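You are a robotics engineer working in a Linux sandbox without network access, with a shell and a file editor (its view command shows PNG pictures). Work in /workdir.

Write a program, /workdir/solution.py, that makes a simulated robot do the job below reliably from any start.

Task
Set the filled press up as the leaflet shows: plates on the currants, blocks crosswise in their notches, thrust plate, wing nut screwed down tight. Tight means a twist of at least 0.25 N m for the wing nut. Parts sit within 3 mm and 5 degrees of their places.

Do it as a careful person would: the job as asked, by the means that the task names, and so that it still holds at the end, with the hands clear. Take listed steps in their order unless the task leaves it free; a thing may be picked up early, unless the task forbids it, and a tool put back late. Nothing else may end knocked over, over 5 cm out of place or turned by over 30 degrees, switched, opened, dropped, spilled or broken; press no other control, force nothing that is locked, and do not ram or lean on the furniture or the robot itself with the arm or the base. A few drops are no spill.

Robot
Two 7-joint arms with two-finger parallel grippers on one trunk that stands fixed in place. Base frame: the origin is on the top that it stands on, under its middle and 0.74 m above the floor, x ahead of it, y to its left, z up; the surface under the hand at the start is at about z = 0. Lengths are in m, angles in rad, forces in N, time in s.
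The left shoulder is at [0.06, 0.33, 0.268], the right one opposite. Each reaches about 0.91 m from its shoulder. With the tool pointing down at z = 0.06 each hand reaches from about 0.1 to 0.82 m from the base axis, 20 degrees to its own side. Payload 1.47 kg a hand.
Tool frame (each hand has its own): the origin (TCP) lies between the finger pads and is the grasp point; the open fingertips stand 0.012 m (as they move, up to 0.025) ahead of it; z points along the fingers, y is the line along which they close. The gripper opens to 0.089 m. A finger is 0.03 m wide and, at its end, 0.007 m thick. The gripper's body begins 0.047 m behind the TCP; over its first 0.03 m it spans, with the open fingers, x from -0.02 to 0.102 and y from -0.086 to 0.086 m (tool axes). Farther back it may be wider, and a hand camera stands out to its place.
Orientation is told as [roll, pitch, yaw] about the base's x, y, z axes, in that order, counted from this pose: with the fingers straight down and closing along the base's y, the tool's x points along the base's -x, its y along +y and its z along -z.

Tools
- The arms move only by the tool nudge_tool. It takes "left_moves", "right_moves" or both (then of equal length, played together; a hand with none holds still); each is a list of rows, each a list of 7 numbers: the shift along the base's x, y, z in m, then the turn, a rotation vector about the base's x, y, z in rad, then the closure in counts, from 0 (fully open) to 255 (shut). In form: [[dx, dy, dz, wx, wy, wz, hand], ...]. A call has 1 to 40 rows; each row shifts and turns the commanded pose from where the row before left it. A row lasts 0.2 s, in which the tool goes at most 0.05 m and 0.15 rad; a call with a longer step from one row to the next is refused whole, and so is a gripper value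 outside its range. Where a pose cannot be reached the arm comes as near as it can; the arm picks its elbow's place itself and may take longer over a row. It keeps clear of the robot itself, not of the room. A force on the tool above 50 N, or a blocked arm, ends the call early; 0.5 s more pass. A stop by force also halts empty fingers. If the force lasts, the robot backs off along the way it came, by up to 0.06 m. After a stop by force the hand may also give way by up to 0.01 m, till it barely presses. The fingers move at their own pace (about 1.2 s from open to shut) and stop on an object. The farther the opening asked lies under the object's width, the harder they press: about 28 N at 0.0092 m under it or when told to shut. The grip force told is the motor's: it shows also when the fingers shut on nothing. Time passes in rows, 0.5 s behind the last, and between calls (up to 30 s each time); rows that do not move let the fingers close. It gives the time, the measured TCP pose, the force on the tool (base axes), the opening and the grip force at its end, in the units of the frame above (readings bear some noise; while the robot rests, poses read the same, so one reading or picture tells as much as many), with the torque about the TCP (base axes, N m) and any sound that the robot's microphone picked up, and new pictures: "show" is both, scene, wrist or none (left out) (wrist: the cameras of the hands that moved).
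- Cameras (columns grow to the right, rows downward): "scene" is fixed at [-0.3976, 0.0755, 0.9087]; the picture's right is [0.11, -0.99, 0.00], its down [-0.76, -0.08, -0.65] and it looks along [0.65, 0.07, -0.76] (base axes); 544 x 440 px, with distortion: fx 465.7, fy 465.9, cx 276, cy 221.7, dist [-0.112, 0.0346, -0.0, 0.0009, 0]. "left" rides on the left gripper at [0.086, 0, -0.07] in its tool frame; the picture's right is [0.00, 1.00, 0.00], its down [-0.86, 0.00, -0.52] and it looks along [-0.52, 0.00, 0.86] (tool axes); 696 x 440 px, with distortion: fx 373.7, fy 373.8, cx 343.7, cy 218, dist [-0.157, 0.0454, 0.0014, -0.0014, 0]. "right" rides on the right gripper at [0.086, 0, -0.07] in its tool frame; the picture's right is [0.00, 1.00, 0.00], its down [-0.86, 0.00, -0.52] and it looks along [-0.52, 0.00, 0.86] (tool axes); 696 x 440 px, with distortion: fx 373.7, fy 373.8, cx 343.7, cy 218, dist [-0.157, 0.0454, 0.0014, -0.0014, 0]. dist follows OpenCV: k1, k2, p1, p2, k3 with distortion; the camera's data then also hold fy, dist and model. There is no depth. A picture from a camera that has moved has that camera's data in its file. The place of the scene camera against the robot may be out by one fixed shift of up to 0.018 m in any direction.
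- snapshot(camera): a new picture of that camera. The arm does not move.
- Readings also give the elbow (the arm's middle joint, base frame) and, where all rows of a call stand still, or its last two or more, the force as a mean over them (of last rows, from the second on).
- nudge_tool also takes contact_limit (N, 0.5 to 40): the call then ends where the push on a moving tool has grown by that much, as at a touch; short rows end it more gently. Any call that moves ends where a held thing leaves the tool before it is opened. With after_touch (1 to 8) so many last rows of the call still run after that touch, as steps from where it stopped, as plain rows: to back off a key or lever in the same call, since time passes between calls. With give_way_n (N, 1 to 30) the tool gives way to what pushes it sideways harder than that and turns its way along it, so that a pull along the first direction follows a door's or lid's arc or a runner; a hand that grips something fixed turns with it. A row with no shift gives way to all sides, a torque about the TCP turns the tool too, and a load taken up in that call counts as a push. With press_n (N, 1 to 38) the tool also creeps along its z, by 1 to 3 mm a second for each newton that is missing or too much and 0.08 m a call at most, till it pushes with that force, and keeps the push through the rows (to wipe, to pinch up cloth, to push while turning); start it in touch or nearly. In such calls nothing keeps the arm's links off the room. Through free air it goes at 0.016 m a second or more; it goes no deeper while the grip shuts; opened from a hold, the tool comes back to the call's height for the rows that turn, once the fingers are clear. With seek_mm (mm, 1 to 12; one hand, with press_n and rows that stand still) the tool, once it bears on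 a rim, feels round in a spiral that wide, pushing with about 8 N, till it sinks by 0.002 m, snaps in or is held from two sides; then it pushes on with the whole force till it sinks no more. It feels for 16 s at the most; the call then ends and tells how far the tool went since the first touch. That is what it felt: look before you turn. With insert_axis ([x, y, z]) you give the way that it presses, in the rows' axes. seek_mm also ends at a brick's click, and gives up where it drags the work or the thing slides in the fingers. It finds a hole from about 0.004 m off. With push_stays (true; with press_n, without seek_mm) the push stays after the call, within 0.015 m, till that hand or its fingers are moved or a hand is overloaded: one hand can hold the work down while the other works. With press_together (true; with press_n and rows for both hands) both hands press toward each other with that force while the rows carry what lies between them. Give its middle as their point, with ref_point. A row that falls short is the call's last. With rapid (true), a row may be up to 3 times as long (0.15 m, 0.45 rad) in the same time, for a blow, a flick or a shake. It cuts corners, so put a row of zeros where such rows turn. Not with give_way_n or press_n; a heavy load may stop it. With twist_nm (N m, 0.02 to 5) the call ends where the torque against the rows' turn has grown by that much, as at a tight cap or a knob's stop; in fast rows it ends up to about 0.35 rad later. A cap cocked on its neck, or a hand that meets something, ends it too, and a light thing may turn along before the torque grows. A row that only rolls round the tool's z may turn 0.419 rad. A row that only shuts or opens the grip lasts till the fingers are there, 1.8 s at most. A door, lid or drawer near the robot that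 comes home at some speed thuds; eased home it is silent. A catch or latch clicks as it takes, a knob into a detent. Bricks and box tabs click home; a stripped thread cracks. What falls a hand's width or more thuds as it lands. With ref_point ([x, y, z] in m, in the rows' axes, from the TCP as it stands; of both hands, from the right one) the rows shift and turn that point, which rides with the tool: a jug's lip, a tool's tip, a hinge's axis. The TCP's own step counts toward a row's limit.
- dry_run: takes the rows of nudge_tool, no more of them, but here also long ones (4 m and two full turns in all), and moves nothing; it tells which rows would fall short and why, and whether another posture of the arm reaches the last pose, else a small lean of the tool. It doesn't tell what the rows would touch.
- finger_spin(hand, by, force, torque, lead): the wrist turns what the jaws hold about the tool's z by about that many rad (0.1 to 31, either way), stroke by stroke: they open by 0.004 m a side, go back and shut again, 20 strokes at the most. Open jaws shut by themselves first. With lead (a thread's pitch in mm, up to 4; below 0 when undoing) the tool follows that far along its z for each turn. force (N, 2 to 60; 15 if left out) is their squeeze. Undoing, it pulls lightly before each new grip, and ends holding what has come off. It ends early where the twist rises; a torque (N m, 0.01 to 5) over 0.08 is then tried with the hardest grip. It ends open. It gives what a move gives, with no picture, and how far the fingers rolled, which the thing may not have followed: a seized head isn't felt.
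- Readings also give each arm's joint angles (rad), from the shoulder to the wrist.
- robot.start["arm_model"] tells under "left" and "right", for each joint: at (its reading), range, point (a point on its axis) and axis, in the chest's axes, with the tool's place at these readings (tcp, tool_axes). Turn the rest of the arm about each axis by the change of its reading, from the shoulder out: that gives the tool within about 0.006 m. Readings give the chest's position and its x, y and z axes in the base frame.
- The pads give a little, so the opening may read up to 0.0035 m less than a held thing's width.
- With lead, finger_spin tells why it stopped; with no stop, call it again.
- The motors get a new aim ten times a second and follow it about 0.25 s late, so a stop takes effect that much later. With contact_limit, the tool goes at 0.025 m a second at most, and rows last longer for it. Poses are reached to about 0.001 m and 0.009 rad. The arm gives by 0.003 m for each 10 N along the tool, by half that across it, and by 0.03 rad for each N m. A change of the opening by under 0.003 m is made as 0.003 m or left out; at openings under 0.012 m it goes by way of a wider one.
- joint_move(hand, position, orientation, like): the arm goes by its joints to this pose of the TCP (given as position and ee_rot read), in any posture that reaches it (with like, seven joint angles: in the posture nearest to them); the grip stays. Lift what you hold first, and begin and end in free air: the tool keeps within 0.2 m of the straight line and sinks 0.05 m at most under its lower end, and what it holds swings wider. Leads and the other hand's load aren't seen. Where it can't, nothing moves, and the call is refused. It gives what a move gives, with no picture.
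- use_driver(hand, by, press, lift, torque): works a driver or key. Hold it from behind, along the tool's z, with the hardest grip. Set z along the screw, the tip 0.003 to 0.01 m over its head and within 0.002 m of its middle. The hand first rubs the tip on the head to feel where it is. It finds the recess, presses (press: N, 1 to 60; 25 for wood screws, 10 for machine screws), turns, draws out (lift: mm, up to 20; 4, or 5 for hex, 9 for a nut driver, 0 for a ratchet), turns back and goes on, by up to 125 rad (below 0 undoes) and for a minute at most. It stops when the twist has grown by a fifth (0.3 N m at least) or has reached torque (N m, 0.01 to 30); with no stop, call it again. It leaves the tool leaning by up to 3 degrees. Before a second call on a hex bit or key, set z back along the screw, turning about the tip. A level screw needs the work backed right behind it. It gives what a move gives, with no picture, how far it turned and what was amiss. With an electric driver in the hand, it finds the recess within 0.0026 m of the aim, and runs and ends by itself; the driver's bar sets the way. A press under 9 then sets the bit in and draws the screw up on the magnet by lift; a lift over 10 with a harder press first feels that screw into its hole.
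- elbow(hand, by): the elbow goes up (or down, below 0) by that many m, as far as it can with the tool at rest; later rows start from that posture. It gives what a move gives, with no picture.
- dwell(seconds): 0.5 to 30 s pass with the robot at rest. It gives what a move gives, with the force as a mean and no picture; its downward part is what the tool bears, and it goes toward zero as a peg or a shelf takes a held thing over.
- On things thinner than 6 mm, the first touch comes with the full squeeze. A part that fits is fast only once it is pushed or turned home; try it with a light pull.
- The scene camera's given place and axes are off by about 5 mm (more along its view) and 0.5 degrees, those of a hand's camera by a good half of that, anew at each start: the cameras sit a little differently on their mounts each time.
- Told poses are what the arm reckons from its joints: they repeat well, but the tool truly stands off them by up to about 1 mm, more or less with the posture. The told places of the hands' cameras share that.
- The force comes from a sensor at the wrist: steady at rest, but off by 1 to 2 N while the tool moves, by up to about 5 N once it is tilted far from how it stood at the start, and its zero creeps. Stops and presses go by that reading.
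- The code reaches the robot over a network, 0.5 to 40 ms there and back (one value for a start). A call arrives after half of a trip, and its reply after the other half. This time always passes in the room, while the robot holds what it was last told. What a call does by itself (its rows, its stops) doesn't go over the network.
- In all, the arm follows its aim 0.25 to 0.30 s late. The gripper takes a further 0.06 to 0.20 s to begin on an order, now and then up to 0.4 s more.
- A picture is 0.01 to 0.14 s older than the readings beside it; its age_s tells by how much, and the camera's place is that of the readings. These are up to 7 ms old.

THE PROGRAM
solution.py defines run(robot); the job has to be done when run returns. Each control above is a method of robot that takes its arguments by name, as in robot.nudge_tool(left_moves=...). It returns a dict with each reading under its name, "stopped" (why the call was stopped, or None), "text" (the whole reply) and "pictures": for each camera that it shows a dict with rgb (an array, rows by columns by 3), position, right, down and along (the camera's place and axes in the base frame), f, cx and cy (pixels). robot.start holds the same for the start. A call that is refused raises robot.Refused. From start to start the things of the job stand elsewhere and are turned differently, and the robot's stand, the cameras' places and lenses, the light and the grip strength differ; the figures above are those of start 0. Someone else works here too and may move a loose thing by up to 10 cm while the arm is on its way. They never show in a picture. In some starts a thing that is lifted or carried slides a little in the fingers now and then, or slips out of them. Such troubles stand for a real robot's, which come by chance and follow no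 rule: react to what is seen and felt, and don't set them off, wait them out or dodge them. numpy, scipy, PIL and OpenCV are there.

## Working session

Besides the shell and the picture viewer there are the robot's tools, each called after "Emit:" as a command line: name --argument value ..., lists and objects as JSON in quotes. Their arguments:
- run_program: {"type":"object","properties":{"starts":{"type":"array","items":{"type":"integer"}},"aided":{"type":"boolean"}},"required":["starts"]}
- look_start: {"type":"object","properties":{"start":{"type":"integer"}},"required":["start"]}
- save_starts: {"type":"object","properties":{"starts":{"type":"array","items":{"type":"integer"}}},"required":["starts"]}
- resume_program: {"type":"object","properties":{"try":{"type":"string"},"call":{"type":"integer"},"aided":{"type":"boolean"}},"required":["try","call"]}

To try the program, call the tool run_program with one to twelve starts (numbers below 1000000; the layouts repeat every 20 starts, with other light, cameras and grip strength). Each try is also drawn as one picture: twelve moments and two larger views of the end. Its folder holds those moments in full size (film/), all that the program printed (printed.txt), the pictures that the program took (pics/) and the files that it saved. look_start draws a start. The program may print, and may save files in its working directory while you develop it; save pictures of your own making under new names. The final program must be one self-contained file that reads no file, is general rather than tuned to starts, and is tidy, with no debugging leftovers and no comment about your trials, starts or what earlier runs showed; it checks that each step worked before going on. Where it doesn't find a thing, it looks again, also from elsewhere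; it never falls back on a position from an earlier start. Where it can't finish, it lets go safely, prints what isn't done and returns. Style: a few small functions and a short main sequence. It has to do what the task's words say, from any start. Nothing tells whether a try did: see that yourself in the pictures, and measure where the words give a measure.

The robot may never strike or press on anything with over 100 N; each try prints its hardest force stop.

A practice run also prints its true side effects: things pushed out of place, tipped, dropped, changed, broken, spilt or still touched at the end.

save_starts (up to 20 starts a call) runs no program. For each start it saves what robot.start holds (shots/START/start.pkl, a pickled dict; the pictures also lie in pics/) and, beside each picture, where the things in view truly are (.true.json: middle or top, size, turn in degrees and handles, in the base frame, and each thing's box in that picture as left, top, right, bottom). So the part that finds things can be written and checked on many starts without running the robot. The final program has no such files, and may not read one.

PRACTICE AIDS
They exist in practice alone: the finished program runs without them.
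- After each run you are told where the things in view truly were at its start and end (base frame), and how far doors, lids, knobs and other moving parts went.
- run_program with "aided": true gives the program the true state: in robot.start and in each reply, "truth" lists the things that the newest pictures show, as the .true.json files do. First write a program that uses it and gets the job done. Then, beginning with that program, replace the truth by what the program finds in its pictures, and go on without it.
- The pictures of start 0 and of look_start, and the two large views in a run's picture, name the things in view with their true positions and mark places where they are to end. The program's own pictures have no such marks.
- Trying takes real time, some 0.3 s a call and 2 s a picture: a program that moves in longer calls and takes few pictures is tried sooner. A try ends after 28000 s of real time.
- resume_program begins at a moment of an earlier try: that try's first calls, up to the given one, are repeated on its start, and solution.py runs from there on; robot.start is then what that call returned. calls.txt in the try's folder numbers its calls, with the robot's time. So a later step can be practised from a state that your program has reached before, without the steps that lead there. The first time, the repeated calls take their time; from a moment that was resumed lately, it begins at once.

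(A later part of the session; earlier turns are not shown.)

View /tmp/m0.png

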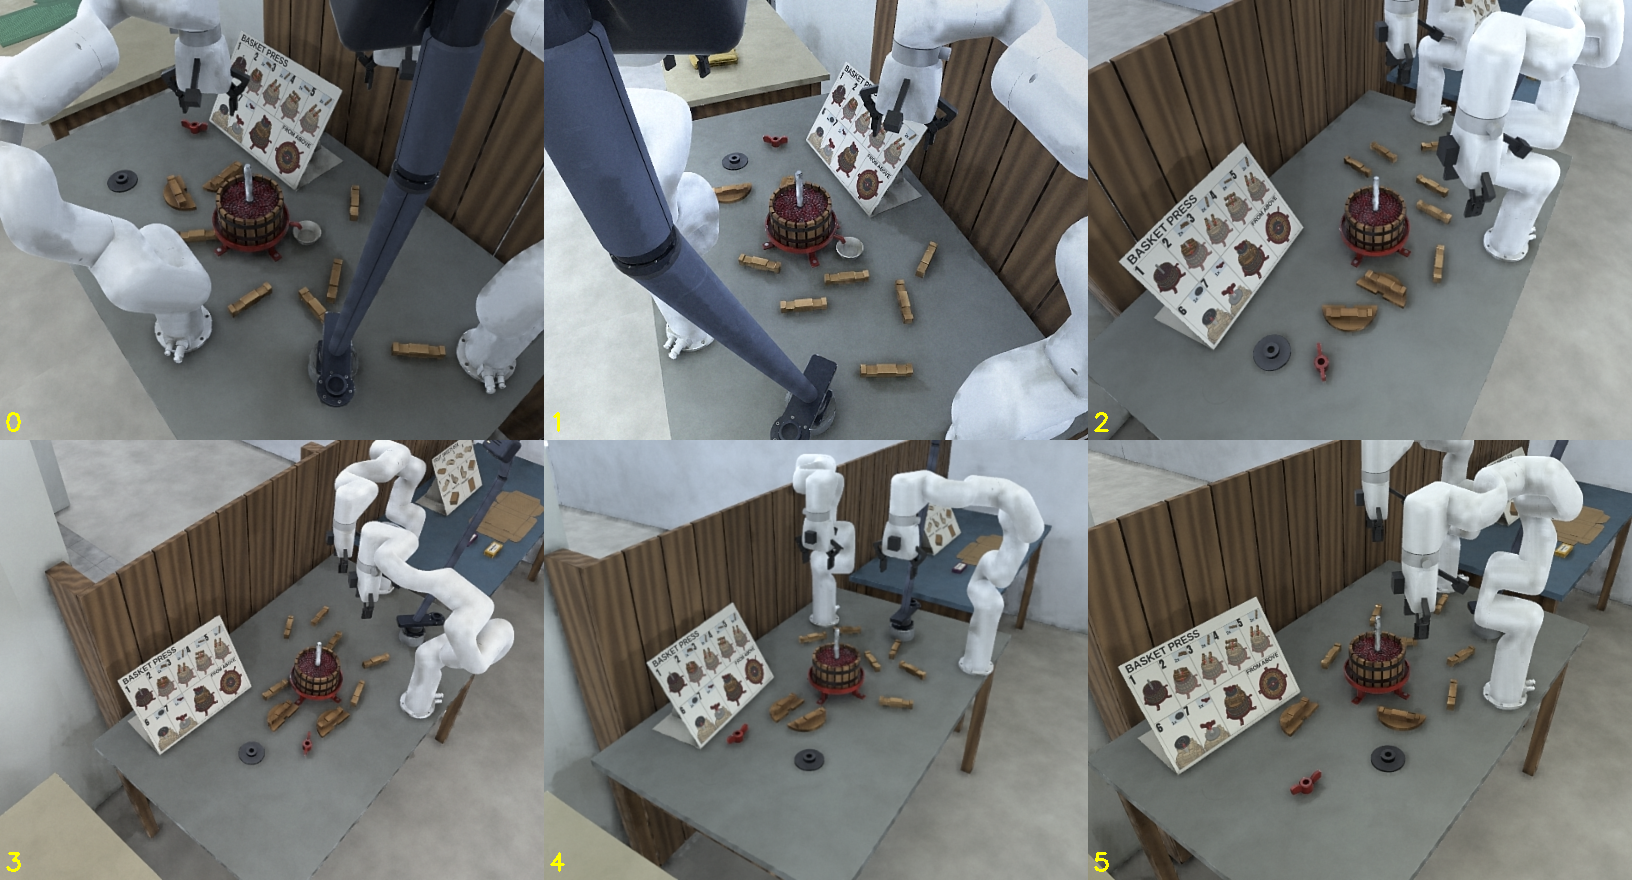

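View /tmp/m6.png

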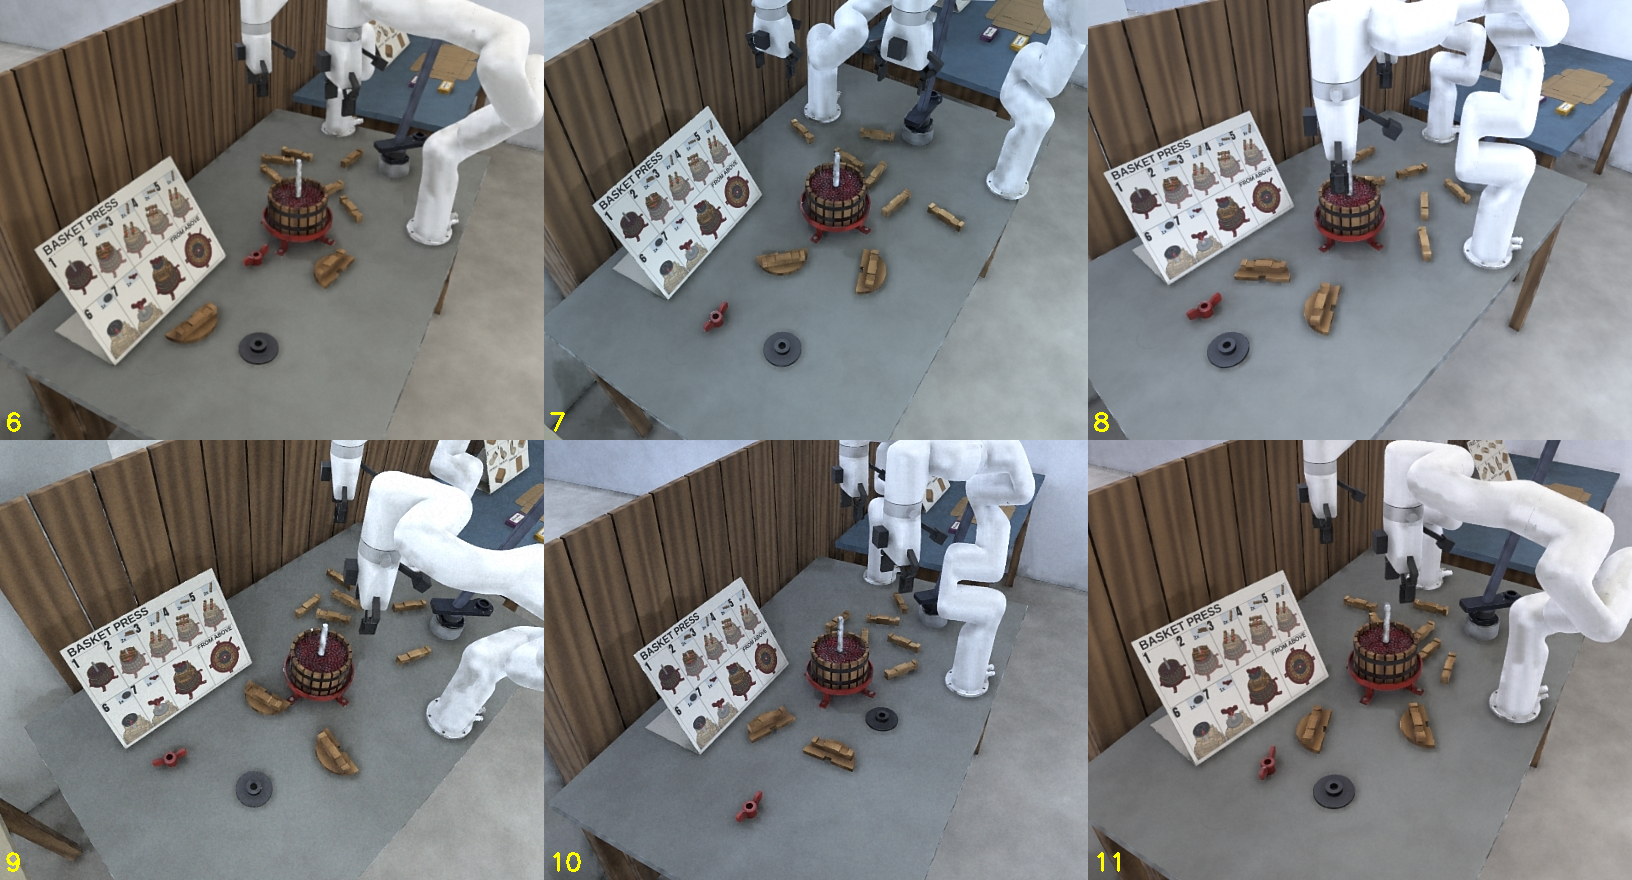

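View /tmp/m12.png

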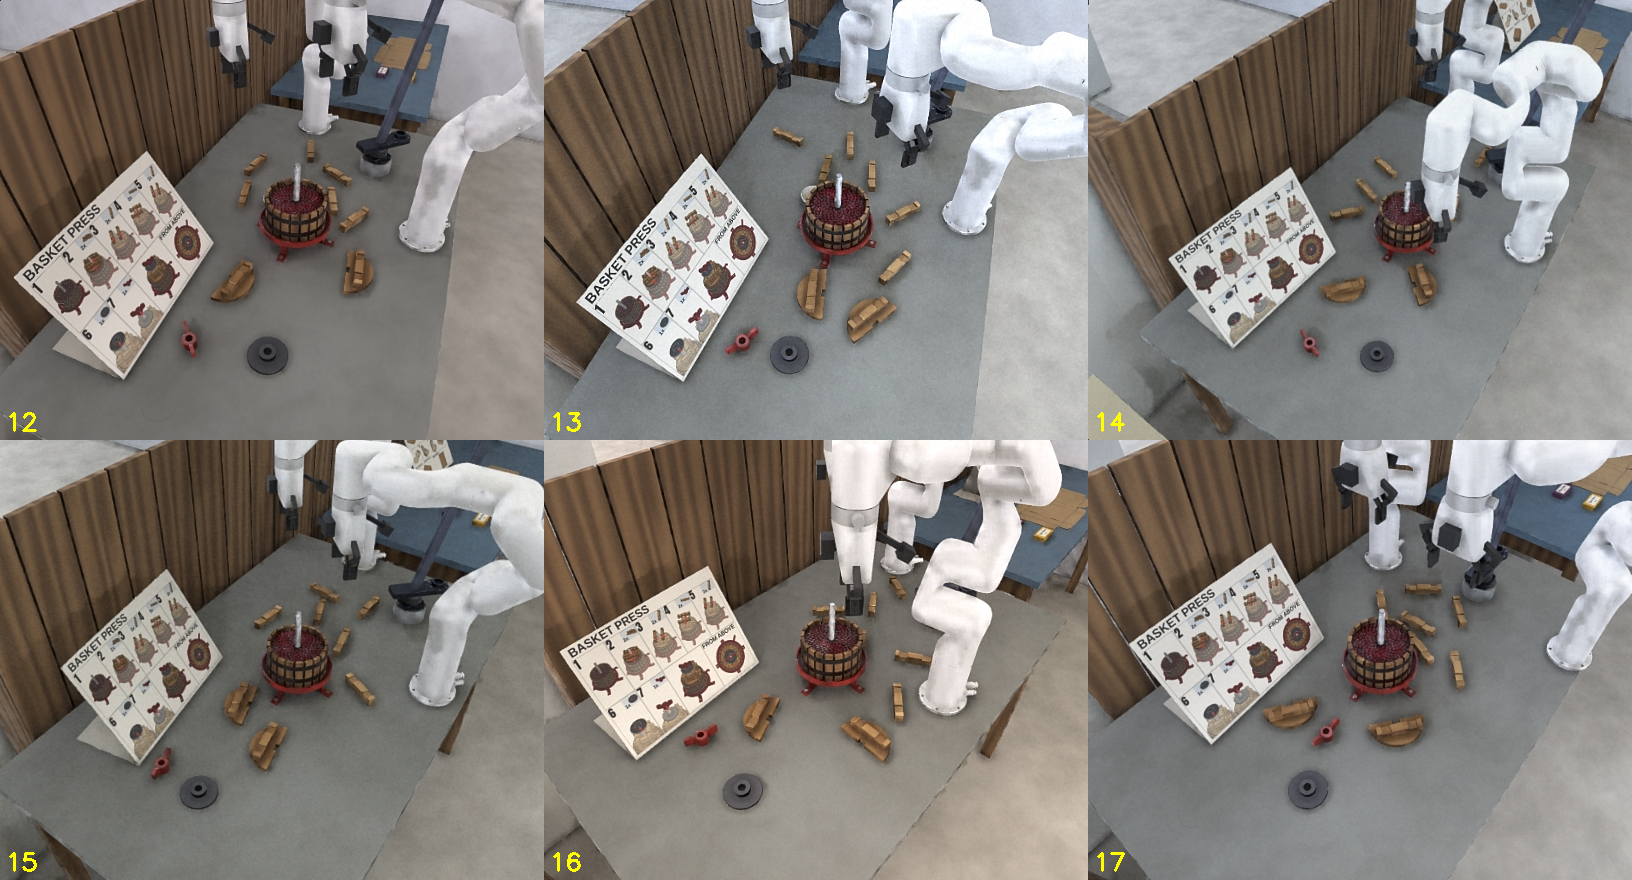

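```bash
mkdir -p /workdir/dev && cd /workdir && cat > dev/base.py <<'E'
import numpy as np, cv2, pickle
from scipy.spatial.transform import Rotation as Rot
R0=np.diag([-1.,1,-1])
def Rof(e): return Rot.from_euler('xyz',e).as_matrix()@R0
def eof(R): return Rot.from_matrix(R@R0).as_euler('xyz')
CAMP=np.array([0.086,0,-0.07]); 
a=np.arctan2(0.517,0.856)
CAMR=np.array([[0,1,0],[-np.cos(a),0,-np.sin(a)],[-np.sin(a),0,np.cos(a)]]).T
class X:
    def __init__(s,robot):
        s.r=robot; s.last=robot.start; s.g={'left':0,'right':0}; s.n=0
    def pose(s,h): return np.array(s.last[h+'_position']),Rof(s.last[h+'_ee_rot'])
    def go(s,h,p,R=None,g=None,step=0.04,**kw):
        p0,Ra=s.pose(h)
        if R is None: R=Ra
        if g is not None: s.g[h]=g
        d=np.array(p)-p0; w=Rot.from_matrix(R@Ra.T).as_rotvec()
        n=int(max(1,np.ceil(np.linalg.norm(d)/step),np.ceil(np.linalg.norm(w)/0.14)))
        rows=[[*(d/n),*(w/n),s.g[h]]]*n
        for i in range(0,n,40):
            s.last=s.r.nudge_tool(**{h+'_moves':[list(map(float,r)) for r in rows[i:i+40]]},**kw)
        print('go',h,np.round(p,4),'->',s.last[h+'_position'],s.last[h+'_ee_rot'],s.last[h+'_wrist_force'],s.last['stopped'])
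        return s.last
    def snap(s,c,name):
        o=s.r.snapshot(camera=c)
        pickle.dump(o,open(name+'.pkl','wb'))
        return o
    def look(s,h,cam,target,name,up=(0,0,1)):
        al=np.array(target,float)-cam; al/=np.linalg.norm(al)
        ri=np.cross(al,up); ri/=np.linalg.norm(ri); dn=np.cross(al,ri)
        R=np.c_[ri,dn,al]@CAMR.T
        s.go(h,np.array(cam)-R@CAMP,R)
        return s.snap(h,name)
E
cat dev/base.py > solution.py && cat >> solution.py <<'E'
def run(robot):
    x=X(robot)
    c=np.array([0.714,0.142,0.13]); ya=np.radians(-146)
    u=np.array([np.cos(ya),np.sin(ya),0]); n=np.array([u[1],-u[0],0])
    nn=n*np.cos(0.6)+np.array([0,0,np.sin(0.6)])
    vv=np.cross(nn,u)
    if vv[2]<0: vv=-vv
    c=c+n*0.0
    print(n,nn,vv)
    # camera upside down keeps the fingers out of the way
    o=x.look('left',c+nn*0.36,c,'l0',up=(0,0,-1))
    print(o['text'], o.keys())
    for i,(a,b) in enumerate([(-0.13,0.06),(0,0.06),(0.13,0.06),(0.13,-0.03),(0,-0.03),(-0.13,-0.03)]):
        t=c+u*a+vv*b
        x.look('left',t+nn*0.2,t,'l%d'%(i+1),up=(0,0,-1))
    print(x.last['text'])
E
```

```text
(no output)
```

Emit:
look_start --start 11

```text
clock: 0.0
left_position: [0.3662, 0.283, 0.3591]
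left_ee_rot: [0.002, -0.002, -0.002]
left_wrist_force: [0.0, 0.0, 0.0]
left_torque: [0.0, 0.0, 0.0]
left_grip_width: 0.0889
left_grasp_force: 0.0
left_joint angles: [1.445, -0.951, -0.721, 2.129, -0.585, 1.784, -2.309]
left_elbow: [0.0671, 0.5479, 0.4699]
right_position: [0.4619, -0.0379, 0.3514]
right_ee_rot: [0.0, -0.002, 0.0]
right_wrist_force: [0.0, 0.0, 0.0]
right_torque: [0.0, 0.0, 0.0]
right_grip_width: 0.0889
right_grasp_force: 0.1
right_joint angles: [0.51, 0.066, 0.124, 1.609, -0.009, 1.464, -2.506]
right_elbow: [0.119, -0.2889, 0.5568]
chest position: [0.0, -0.0, 0.2681]
chest axes: [[1.0, 0.0, 0.0], [0.0, 1.0, 0.0], [0.0, 0.0, 1.0]]
pictures: runs/002_start11/pics/000_scene.png, runs/002_start11/pics/000_right.png, runs/002_start11/pics/000_left.png
```

View /workdir/runs/002_start11/pics/000_scene.png

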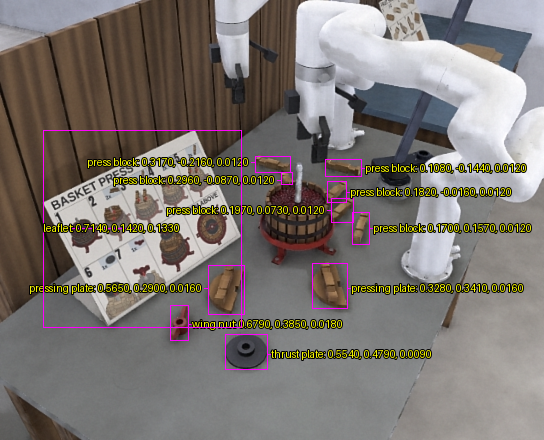

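View /workdir/runs/002_start11/pics/000_left.png

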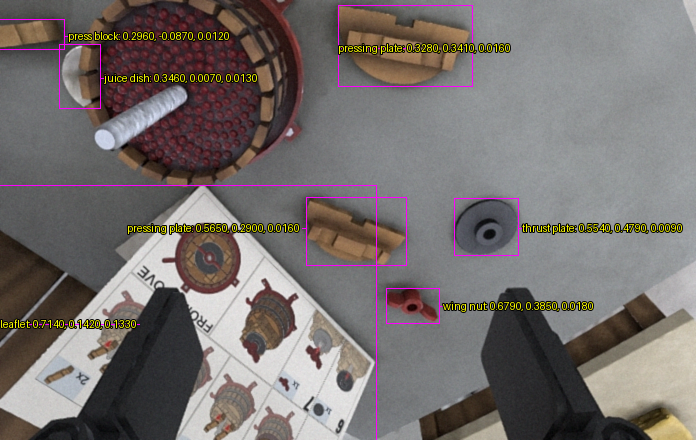

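Emit:
run_program --starts '[11]'

```text
start 11: the program ran to its end; ended at 11 s after 14 calls; force stops 0; side effects: none; picture: runs/003_start11/film.png
truly, at the start (base frame, m): pressing plate middle [0.328, 0.341, 0.016], turned -99.0 degrees; pressing plate middle [0.565, 0.29, 0.016], turned -114.0 degrees; press block middle [0.197, 0.073, 0.012], turned 38.0 degrees; press block middle [0.182, -0.016, 0.012], turned -140.0 degrees; press block middle [0.296, -0.087, 0.012], turned -87.0 degrees; press block middle [0.317, -0.216, 0.012], turned -41.0 degrees; press block middle [0.17, 0.157, 0.012], turned -123.0 degrees; press block middle [0.108, -0.144, 0.012], turned -40.0 degrees; thrust plate middle [0.554, 0.479, 0.009], turned -138.0 degrees; wing nut middle [0.679, 0.385, 0.018], turned -116.0 degrees; juice dish middle [0.346, 0.007, 0.013], turned -135.0 degrees; leaflet middle [0.714, 0.142, 0.133], turned -146.0 degrees
truly, at the end (base frame, m): pressing plate middle [0.328, 0.341, 0.016], turned -99.0 degrees; pressing plate middle [0.565, 0.29, 0.016], turned -114.0 degrees; press block middle [0.197, 0.073, 0.012], turned 38.0 degrees; press block middle [0.182, -0.016, 0.012], turned -140.0 degrees; press block middle [0.296, -0.087, 0.012], turned -87.0 degrees; press block middle [0.317, -0.216, 0.012], turned -41.0 degrees; press block middle [0.17, 0.157, 0.012], turned -123.0 degrees; press block middle [0.108, -0.144, 0.012], turned -40.0 degrees; thrust plate middle [0.554, 0.479, 0.009], turned -138.0 degrees; wing nut middle [0.679, 0.385, 0.018], turned -116.0 degrees; leaflet middle [0.714, 0.142, 0.133], turned -146.0 degrees; juice dish middle [0.346, 0.007, 0.013], turned -135.0 degrees
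[-0.5591929   0.82903757  0.        ] [-0.46152182  0.68423423  0.56464247] [ 0.31574406 -0.46810983  0.82533561]
go left [0.6078 0.2994 0.3052] -> [0.5669, 0.2976, 0.3146] [-0.033, -0.36, -0.803] [0.0, -0.1, 0.6] None
taken dict_keys(['stopped', 'text', 'taken', 'pictures'])
go left [0.8084 0.2345 0.2644] -> [0.5687, 0.2957, 0.3134] [-0.033, -0.36, -0.803] [-0.3, 0.0, 0.0] None
go left [0.7006 0.1618 0.2644] -> [0.5743, 0.289, 0.3105] [-0.033, -0.36, -0.803] [-0.7, 0.2, 0.7] None
go left [0.5929 0.0891 0.2644] -> [0.5924, 0.0894, 0.2649] [-0.002, -0.426, -0.972] [-0.4, -0.2, 0.3] None
go left [0.5644 0.1313 0.1901] -> [0.5649, 0.1299, 0.1902] [-0.002, -0.426, -0.983] [-0.7, 0.2, 0.3] None
go left [0.6722 0.204  0.1901] -> [0.5887, 0.1461, 0.1905] [0.005, -0.431, -0.982] [-0.9, -0.1, 0.5] None
go left [0.78   0.2766 0.1901] -> [0.5889, 0.1465, 0.1904] [0.005, -0.431, -0.982] [-0.9, -0.3, 0.7] None
clock: 11.4
left_position: [0.5889, 0.1465, 0.1904]
left_ee_rot: [0.005, -0.431, -0.982]
left_wrist_force: [-0.9, -0.3, 0.7]
left_torque: [0.06, -0.1, 0.04]
left_grip_width: 0.0889
left_grasp_force: 0.0
left_joint angles: [2.231, -1.703, -1.196, 2.0, -1.58, 1.536, -3.06]
left_elbow: [0.2779, 0.532, 0.2488]
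left hand out of reach, approached as far as the arm can: row 1 (row 1: joint 7 at its end (1 is at the shoulder); short by 0.038 m and 0.0 rad)
right_position: [0.4619, -0.0378, 0.3513]
right_ee_rot: [0.0, -0.002, 0.0]
right_wrist_force: [0.0, 0.4, 0.0]
right_torque: [-0.05, 0.0, 0.01]
right_grip_width: 0.0889
right_grasp_force: 0.0
right_joint angles: [0.51, 0.066, 0.124, 1.609, -0.009, 1.464, -2.506]
right_elbow: [0.119, -0.2889, 0.5568]
left joints allow a turn about the tool's z of: [0.0, -6.109]
chest position: [0.0, -0.0, 0.2681]
chest axes: [[1.0, 0.0, 0.0], [0.0, 1.0, 0.0], [0.0, 0.0, 1.0]]
```

```bash
cd /workdir && ls -R runs/003_start11 && cat runs/003_start11/calls.txt | head -20
```

```text
runs/003_start11:
calls.txt
film
film.png
l0.pkl
l1.pkl
l2.pkl
l3.pkl
l4.pkl
l5.pkl
l6.pkl
pics
printed.txt
solution.py

runs/003_start11/film:
00_0s.png
01_0s.png
02_5s.png
03_5s.png
04_5s.png
05_5s.png
06_11s.png
07_11s.png
08_11s.png
09_11s.png
10_11s.png
11_11s.png

runs/003_start11/pics:
000_left.json
000_left.png
000_right.json
000_right.png
000_scene.json
000_scene.png
002_left.json
002_left.png
004_left.json
004_left.png
007_left.json
007_left.png
009_left.json
009_left.png
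011_left.json
011_left.png
014_left.json
014_left.png
016_left.json
016_left.png
1 3.0 s nudge_tool
2 3.0 s snapshot
3 4.5 s nudge_tool
4 4.6 s snapshot
5 5.3 s nudge_tool
6 5.3 s snapshot
7 7.9 s nudge_tool
8 7.9 s snapshot
9 9.8 s nudge_tool
10 9.8 s snapshot
11 10.6 s nudge_tool
12 10.6 s snapshot
13 11.4 s nudge_tool
14 11.4 s snapshot
```

```bash
cd /workdir && python3 -c "
import cv2,numpy as np
ims=[cv2.rotate(cv2.imread(f'runs/003_start11/pics/{n}_left.png'),cv2.ROTATE_180) for n in ('002','009','011','016')]
im=np.vstack([np.hstack(ims[:2]),np.hstack(ims[2:])])
cv2.imwrite('/tmp/a.png',cv2.resize(im,None,fx=1.3,fy=1.3,interpolation=cv2.INTER_CUBIC))"
```

```text
(no output)
```

View /tmp/a.png

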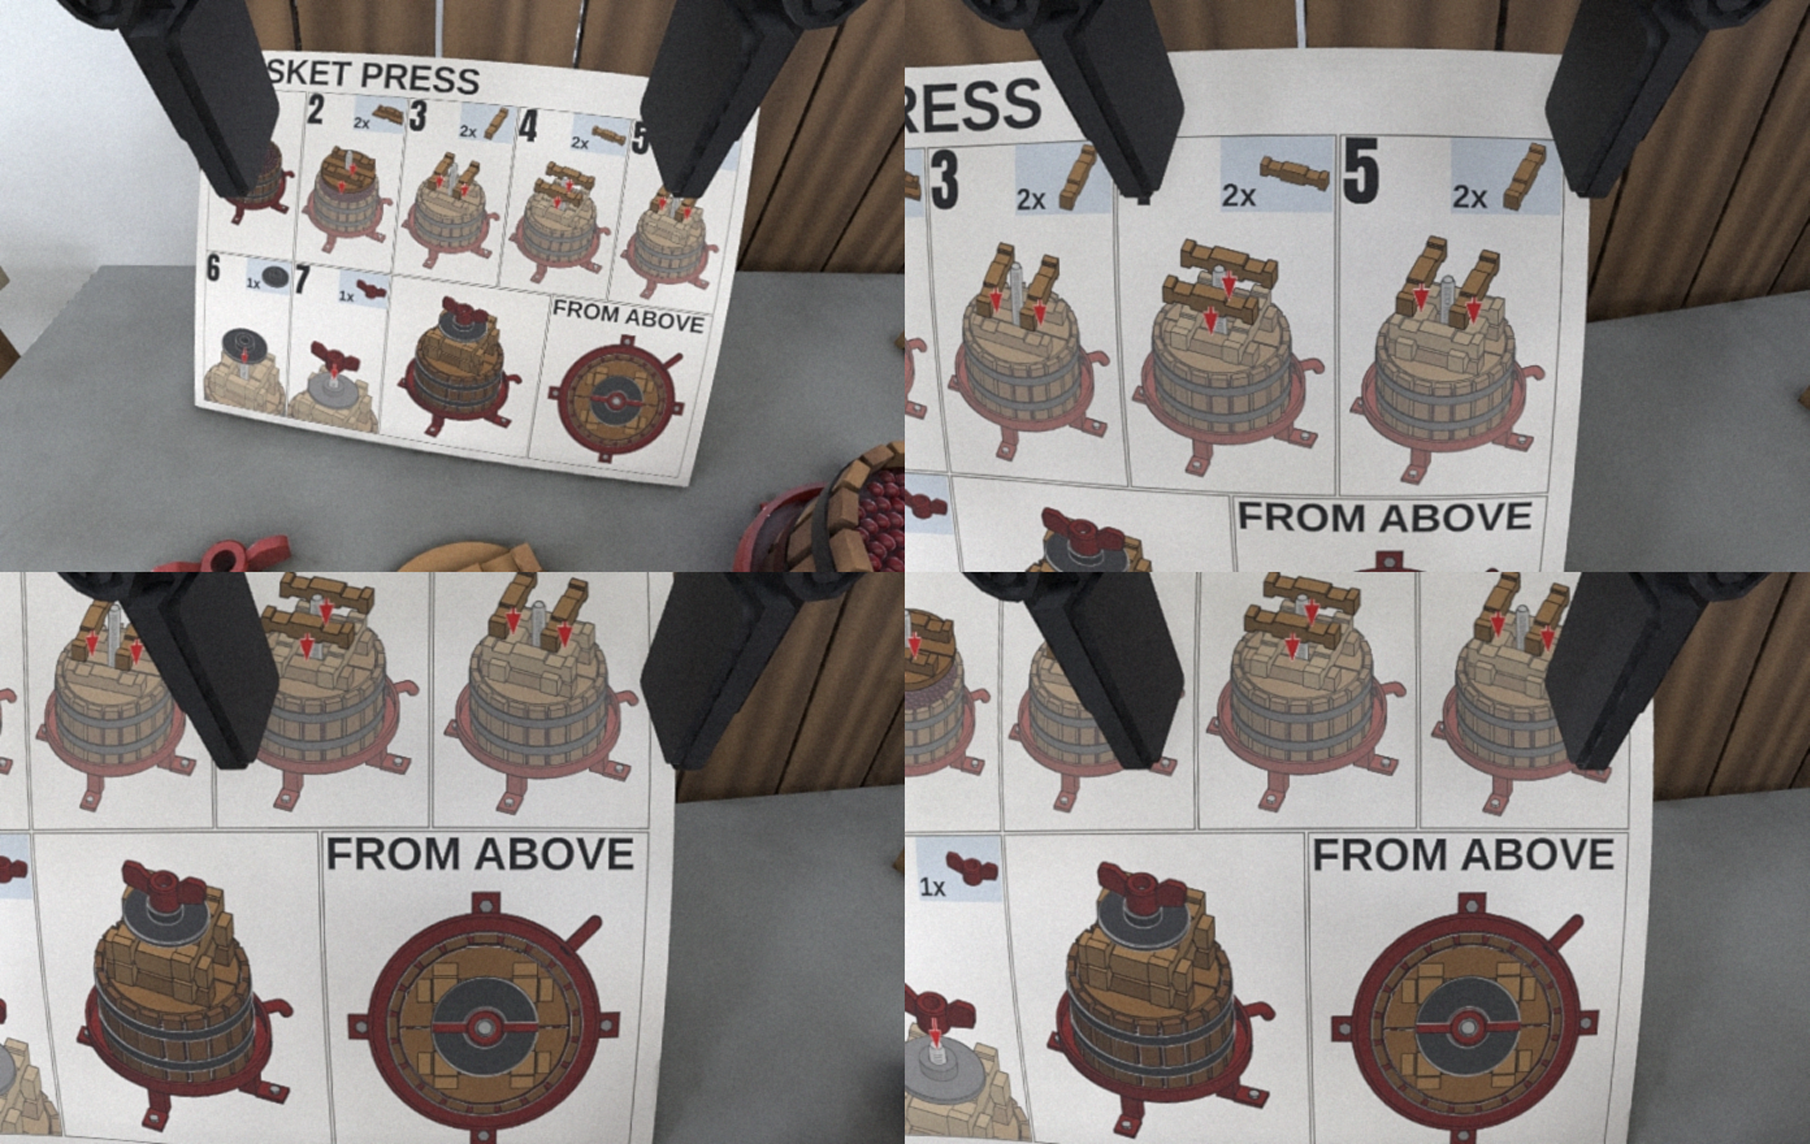

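```bash
cd /workdir && cat >> dev/base.py <<'E'
    def goy(s,h,p,yaw,pitch=0,**kw):
        """unwrapped yaw move"""
        if not hasattr(s,'yaw'): s.yaw={'left':0,'right':0}
        p0,Ra=s.pose(h); e=eof(Ra)
        y0=s.yaw[h]+((e[2]-s.yaw[h]+np.pi)%(2*np.pi)-np.pi)
        n=int(max(1,np.ceil(np.linalg.norm(np.array(p)-p0)/0.04),np.ceil(np.hypot(yaw-y0,pitch-e[1])/0.135)))
        rows=[];pp=p0;RR=Ra
        for i in range(1,n+1):
            t=i/n; q=p0+(np.array(p)-p0)*t; R=Rof([e[0]*(1-t),e[1]+(pitch-e[1])*t,y0+(yaw-y0)*t])
            rows.append([*(q-pp),*Rot.from_matrix(R@RR.T).as_rotvec(),s.g[h]]); pp=q;RR=R
        for i in range(0,n,40):
            s.last=s.r.nudge_tool(**{h+'_moves':[list(map(float,r)) for r in rows[i:i+40]]},**kw)
        s.yaw[h]=yaw
        L=s.last
        print('goy',h,np.round(p,4),round(yaw,3),'->',L[h+'_position'],L[h+'_ee_rot'],L[h+'_joint angles'],L[h+'_elbow'],L['stopped'],[l for l in L['text'].split('\n') if 'reach' in l])
        return s.last
    def view(s,h,t,dist,yaw,pitch,name):
        R=Rof([0,pitch,yaw]); al=R@CAMR@np.array([0,-0.12,1]); al/=np.linalg.norm(al)
        s.goy(h,np.array(t)-al*dist-R@CAMP,yaw,pitch)
        o=s.snap(h,name); o['state']={k:v for k,v in s.last.items() if k!='pictures'}
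        pickle.dump(o,open(name+'.pkl','wb'))
E
cat dev/base.py > solution.py && cat >> solution.py <<'E'
def run(robot):
    x=X(robot)
    x.goy('right',[0.25,-0.3,0.4],0)
    for i,y in enumerate([0,0.9,1.8,2.7,3.6,4.5,5.2]):
        x.view('left',[0.40,0.13,0.12],0.27,y,0.0 if i%2==0 else 0.25,f'press{i}')
    x.goy('left',[0.328,0.341,0.3],5.2)
    for i,y in enumerate([5.0,4.2,3.3,2.4,1.5,0.6]):
        x.view('left',[0.328,0.341,0.02],0.18,y,0.0,f'plate{i}')
    x.goy('left',[0.55,0.48,0.15],0.6)
    for i,y in enumerate([0.6,1.8,3.1]):
        x.view('left',[0.554,0.479,0.01],0.16,y,0.0,f'thrust{i}')
    for i,y in enumerate([3.1,2.2,1.3,0.4]):
        x.view('left',[0.679,0.385,0.02],0.17,y,0.0,f'nut{i}')
    x.goy('left',[0.45,0.35,0.3],0.4)
    x.goy('left',[0.2,0.15,0.3],0.4)
    for i,y in enumerate([0.4,1.2,2.0,2.8,3.6]):
        x.view('left',[0.17,0.157,0.012],0.17,y,0.0,f'block{i}')
    print(x.last['text'])
E
```

```text
(no output)
```

Emit:
run_program --starts '[11]'

```text
start 11: the program ran to its end; ended at 60 s after 55 calls; force stops 0; side effects: none; picture: runs/004_start11/film.png
truly, at the start (base frame, m): pressing plate middle [0.328, 0.341, 0.016], turned -99.0 degrees; pressing plate middle [0.565, 0.29, 0.016], turned -114.0 degrees; press block middle [0.197, 0.073, 0.012], turned 38.0 degrees; press block middle [0.182, -0.016, 0.012], turned -140.0 degrees; press block middle [0.296, -0.087, 0.012], turned -87.0 degrees; press block middle [0.317, -0.216, 0.012], turned -41.0 degrees; press block middle [0.17, 0.157, 0.012], turned -123.0 degrees; press block middle [0.108, -0.144, 0.012], turned -40.0 degrees; thrust plate middle [0.554, 0.479, 0.009], turned -138.0 degrees; wing nut middle [0.679,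 0.385, 0.018], turned -116.0 degrees; juice dish middle [0.346, 0.007, 0.013], turned -135.0 degrees; leaflet middle [0.714, 0.142, 0.133], turned -146.0 degrees
truly, at the end (base frame, m): pressing plate middle [0.328, 0.341, 0.016], turned -99.0 degrees; pressing plate middle [0.565, 0.29, 0.016], turned -114.0 degrees; press block middle [0.197, 0.073, 0.012], turned 38.0 degrees; press block middle [0.182, -0.016, 0.012], turned -140.0 degrees; press block middle [0.296, -0.087, 0.012], turned -87.0 degrees; press block middle [0.317, -0.216, 0.012], turned -41.0 degrees; press block middle [0.17, 0.157, 0.012], turned -123.0 degrees; press block middle [0.108, -0.144, 0.012], turned -40.0 degrees; thrust plate middle [0.554, 0.479, 0.009], turned -138.0 degrees; wing nut middle [0.679, 0.385, 0.018], turned -116.0 degrees; juice dish middle [0.346, 0.007, 0.013], turned -135.0 degrees
47, 0.424] [0.26, 0.513, 0.3921] None []
goy left [0.6695 0.398  0.105 ] 2.2 -> [0.6695, 0.3974, 0.1052] [0.002, 0.004, 2.194] [2.197, -1.164, -1.784, 1.482, -1.138, 1.41, -0.489] [0.2621, 0.5211, 0.3741] None []
goy left [0.6833 0.4005 0.105 ] 1.3 -> [0.684, 0.4004, 0.1058] [-0.002, 0.009, 1.305] [2.239, -1.234, -1.737, 1.389, -1.199, 1.473, -1.395] [0.2739, 0.5169, 0.3571] None []
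goy left [0.6938 0.3913 0.105 ] 0.4 -> [0.6929, 0.3913, 0.1049] [0.0, -0.005, 0.397] [2.279, -1.278, -1.698, 1.351, -1.262, 1.513, -2.283] [0.283, 0.5112, 0.3461] None []
goy left [0.45 0.35 0.3 ] 0.4 -> [0.4498, 0.3493, 0.3003] [-0.002, -0.007, 0.401] [1.611, -1.103, -1.002, 2.061, -0.883, 1.782, -1.995] [0.114, 0.577, 0.4251] None []
goy left [0.2  0.15 0.3 ] 0.4 -> [0.2002, 0.1504, 0.2993] [0.0, 0.004, 0.402] [1.667, -1.035, -0.449, 2.508, -0.38, 1.618, -1.333] [0.104, 0.555, 0.4579] None []
goy left [0.1848 0.1633 0.097 ] 0.4 -> [0.1845, 0.1626, 0.0979] [0.003, 0.003, 0.393] [1.515, -0.993, -0.75, 3.047, -0.709, 1.066, -1.307] [0.083, 0.556, 0.4599] None []
goy left [0.1758 0.172  0.097 ] 1.2 -> [0.1766, 0.1728, 0.0964] [0.0, -0.002, 1.206] [1.335, -0.995, -0.559, 3.108, -0.548, 1.025, -0.62] [0.0359, 0.552, 0.4651] None []
goy left [0.1633 0.1716 0.097 ] 2.0 -> [0.1633, 0.1718, 0.097] [-0.005, 0.002, 2.0] [1.23, -1.002, -0.342, 3.143, -0.349, 0.998, 0.093] [0.0029, 0.5428, 0.468] None []
goy left [0.1549 0.1624 0.097 ] 2.8 -> [0.1548, 0.1619, 0.0975] [0.0, 0.0, 2.796] [1.152, -0.944, -0.14, 3.138, -0.138, 0.946, 0.805] [-0.018, 0.5221, 0.482] None []
goy left [0.1556 0.1499 0.097 ] 3.6 -> [0.1554, 0.1498, 0.0963] [0.003, 0.004, -2.677] [1.047, -0.857, 0.058, 3.114, 0.052, 0.883, 1.517] [-0.036, 0.4909, 0.4991] None []
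clock: 59.7
left_position: [0.1554, 0.1498, 0.0963]
left_ee_rot: [0.003, 0.004, -2.677]
left_wrist_force: [0.0, 0.3, -0.2]
left_torque: [-0.05, -0.01, 0.0]
left_grip_width: 0.0889
left_grasp_force: 0.1
left_joint angles: [1.047, -0.857, 0.058, 3.114, 0.052, 0.883, 1.517]
left_elbow: [-0.036, 0.4909, 0.4991]
right_position: [0.2504, -0.299, 0.3997]
right_ee_rot: [0.0, 0.0, 0.0]
right_wrist_force: [0.0, -0.5, 0.2]
right_torque: [0.08, 0.0, 0.01]
right_grip_width: 0.0889
right_grasp_force: 0.0
right_joint angles: [0.48, -0.922, -0.14, 2.234, -0.115, 1.822, -2.775]
right_elbow: [-0.1161, -0.43, 0.4871]
left joints allow a turn about the tool's z of: [5.411, -1.92]
chest position: [0.0, -0.0, 0.2681]
chest axes: [[1.0, 0.0, 0.0], [0.0, 1.0, 0.0], [0.0, 0.0, 1.0]]
```

```bash
cd /workdir && cat > dev/mont.py <<'E'
import sys,pickle,cv2,numpy as np
def mont(ims,cols,scale=1.0,out='/tmp/a.png'):
    ims=list(ims)
    h=max(i.shape[0] for i in ims); w=max(i.shape[1] for i in ims)
    ims=[cv2.copyMakeBorder(i,0,h-i.shape[0],0,w-i.shape[1],cv2.BORDER_CONSTANT) for i in ims]
    while len(ims)%cols: ims.append(np.zeros_like(ims[0]))
    im=np.vstack([np.hstack(ims[i:i+cols]) for i in range(0,len(ims),cols)])
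    if scale!=1: im=cv2.resize(im,None,fx=scale,fy=scale,interpolation=cv2.INTER_CUBIC if scale>1 else cv2.INTER_AREA)
    cv2.imwrite(out,im)
def pic(f):
    o=pickle.load(open(f,'rb'))
    return list(o['pictures'].values())[0] if 'pictures' in o else o
if __name__=='__main__':
    cols=int(sys.argv[1]); sc=float(sys.argv[2])
    mont([cv2.imread(f) if f.endswith('png') else pic(f)['rgb'][:,:,::-1] for f in sys.argv[3:]],cols,sc)
E
head -24 runs/004_start11/printed.txt; R=runs/004_start11; python3 dev/mont.py 2 1.2 $R/press{0,1,2,5}.pkl; cp /tmp/a.png /tmp/b.png;  python3 dev/mont.py 2 1.2 $R/plate{0,1,2,3}.pkl
```

```text
goy right [ 0.25 -0.3   0.4 ] 0 -> [0.2504, -0.2988, 0.3998] [0.0, -0.002, 0.0] [0.478, -0.922, -0.14, 2.234, -0.115, 1.82, -2.777] [-0.116, -0.429, 0.4869] None []
goy left [0.3749 0.13   0.2961] 0 -> [0.3742, 0.1293, 0.296] [0.005, 0.0, -0.002] [1.705, -0.635, -0.873, 2.175, -0.48, 1.431, -2.128] [0.1189, 0.47, 0.5239] None []
goy left [0.412  0.1451 0.2968] 0.9 -> [0.4129, 0.1465, 0.297] [-0.005, 0.25, 0.902] [1.58, -0.511, -1.016, 2.086, -0.183, 1.351, -1.571] [0.106, 0.449, 0.5371] None []
goy left [0.4057 0.1056 0.2961] 1.8 -> [0.4052, 0.1056, 0.2962] [0.002, 0.002, 1.803] [1.337, -0.298, -0.668, 2.08, -0.188, 1.302, -0.599] [0.0808, 0.3828, 0.56] None []
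goy left [0.3826 0.1382 0.2968] 2.7 -> [0.3832, 0.1383, 0.297] [0.0, 0.248, 2.695] [1.061, -0.606, -0.414, 2.41, -0.332, 1.073, 0.367] [0.016, 0.4522, 0.5361] None []
goy left [0.4225 0.1411 0.2961] 3.6 -> [0.4221, 0.1406, 0.2965] [-0.007, -0.002, -2.676] [0.897, -0.251, -0.37, 2.086, -0.094, 1.299, 1.031] [0.059, 0.362, 0.5641] None []
goy left [0.3959 0.1111 0.2968] 4.5 -> [0.3958, 0.1115, 0.2962] [0.005, 0.251, -1.785] [0.864, -0.182, -0.143, 2.032, -0.25, 1.415, 2.135] [0.064, 0.3361, 0.566] None []
goy left [0.3883 0.1521 0.2961] 5.2 -> [0.3883, 0.1528, 0.296] [-0.005, 0.003, -1.087] [0.752, -0.363, -0.22, 2.197, -0.079, 1.306, 2.621] [0.0272, 0.3771, 0.56] None []
goy left [0.328 0.341 0.3  ] 5.2 -> [0.3285, 0.3403, 0.3003] [0.002, 0.0, -1.082] [0.557, -0.822, -0.405, 2.442, -0.295, 1.482, 2.36] [-0.083, 0.4442, 0.5029] None []
goy left [0.3314 0.3295 0.1141] 5.0 -> [0.3313, 0.3288, 0.1144] [-0.003, -0.002, -1.281] [0.59, -0.628, -0.644, 2.857, -0.475, 0.873, 2.225] [-0.0369, 0.4328, 0.5301] None []
goy left [0.3221 0.3306 0.1141] 4.2 -> [0.3228, 0.3312, 0.1138] [0.003, -0.005, -2.089] [0.712, -0.749, -0.792, 2.871, -0.63, 0.951, 1.525] [-0.0461, 0.4708, 0.508] None []
goy left [0.3162 0.3391 0.1141] 3.3 -> [0.3162, 0.3395, 0.1131] [0.005, 0.004, -2.983] [0.819, -0.908, -0.934, 2.875, -0.799, 1.077, 0.733] [-0.054, 0.5141, 0.4731] None []
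goy left [0.3192 0.3491 0.1141] 2.4 -> [0.3187, 0.3486, 0.1143] [-0.007, 0.0, 2.4] [0.935, -1.059, -1.049, 2.843, -0.942, 1.223, -0.079] [-0.0479, 0.552, 0.4342] None []
goy left [0.3288 0.3529 0.1141] 1.5 -> [0.3286, 0.3533, 0.1139] [0.002, 0.005, 1.505] [1.059, -1.194, -1.147, 2.787, -1.044, 1.354, -0.909] [-0.0281, 0.5842, 0.3959] None []
goy left [0.3379 0.3478 0.1141] 0.6 -> [0.3376, 0.3476, 0.1144] [0.0, 0.0, 0.597] [1.18, -1.316, -1.189, 2.751, -1.126, 1.475, -1.726] [-0.001, 0.6062, 0.361] None []
goy left [0.55 0.48 0.15] 0.6 -> [0.5499, 0.4794, 0.1499] [0.002, 0.0, 0.6] [1.676, -1.197, -1.477, 1.897, -1.187, 1.538, -2.1] [0.14, 0.5939, 0.3799] None []
goy left [0.5707 0.4904 0.0858] 0.6 -> [0.5708, 0.4914, 0.0861] [0.0, -0.004, 0.601] [1.74, -1.26, -1.618, 1.857, -1.286, 1.44, -2.114] [0.1588, 0.5971, 0.3549] None []
goy left [0.5494 0.4987 0.0858] 1.8 -> [0.5483, 0.4983, 0.0864] [-0.002, -0.002, 1.798] [1.663, -1.159, -1.656, 1.941, -1.213, 1.353, -0.939] [0.1372, 0.5943, 0.381] None []
goy left [0.5338 0.4798 0.0858] 3.1 -> [0.5344, 0.4804, 0.0844] [0.0, -0.002, 3.103] [1.646, -1.014, -1.716, 2.026, -1.107, 1.222, 0.367] [0.131, 0.5781, 0.4169] None []
goy left [0.6629 0.3857 0.105 ] 3.1 -> [0.6632, 0.386, 0.1049] [0.002, -0.004, 3.101] [2.213, -1.086, -1.854, 1.522, -1.056, 1.347, 0.424] [0.26, 0.513, 0.3921] None []
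goy left [0.6695 0.398  0.105 ] 2.2 -> [0.6695, 0.3974, 0.1052] [0.002, 0.004, 2.194] [2.197, -1.164, -1.784, 1.482, -1.138, 1.41, -0.489] [0.2621, 0.5211, 0.3741] None []
goy left [0.6833 0.4005 0.105 ] 1.3 -> [0.684, 0.4004, 0.1058] [-0.002, 0.009, 1.305] [2.239, -1.234, -1.737, 1.389, -1.199, 1.473, -1.395] [0.2739, 0.5169, 0.3571] None []
goy left [0.6938 0.3913 0.105 ] 0.4 -> [0.6929, 0.3913, 0.1049] [0.0, -0.005, 0.397] [2.279, -1.278, -1.698, 1.351, -1.262, 1.513, -2.283] [0.283, 0.5112, 0.3461] None []
goy left [0.45 0.35 0.3 ] 0.4 -> [0.4498, 0.3493, 0.3003] [-0.002, -0.007, 0.401] [1.611, -1.103, -1.002, 2.061, -0.883, 1.782, -1.995] [0.114, 0.577, 0.4251] None []
```

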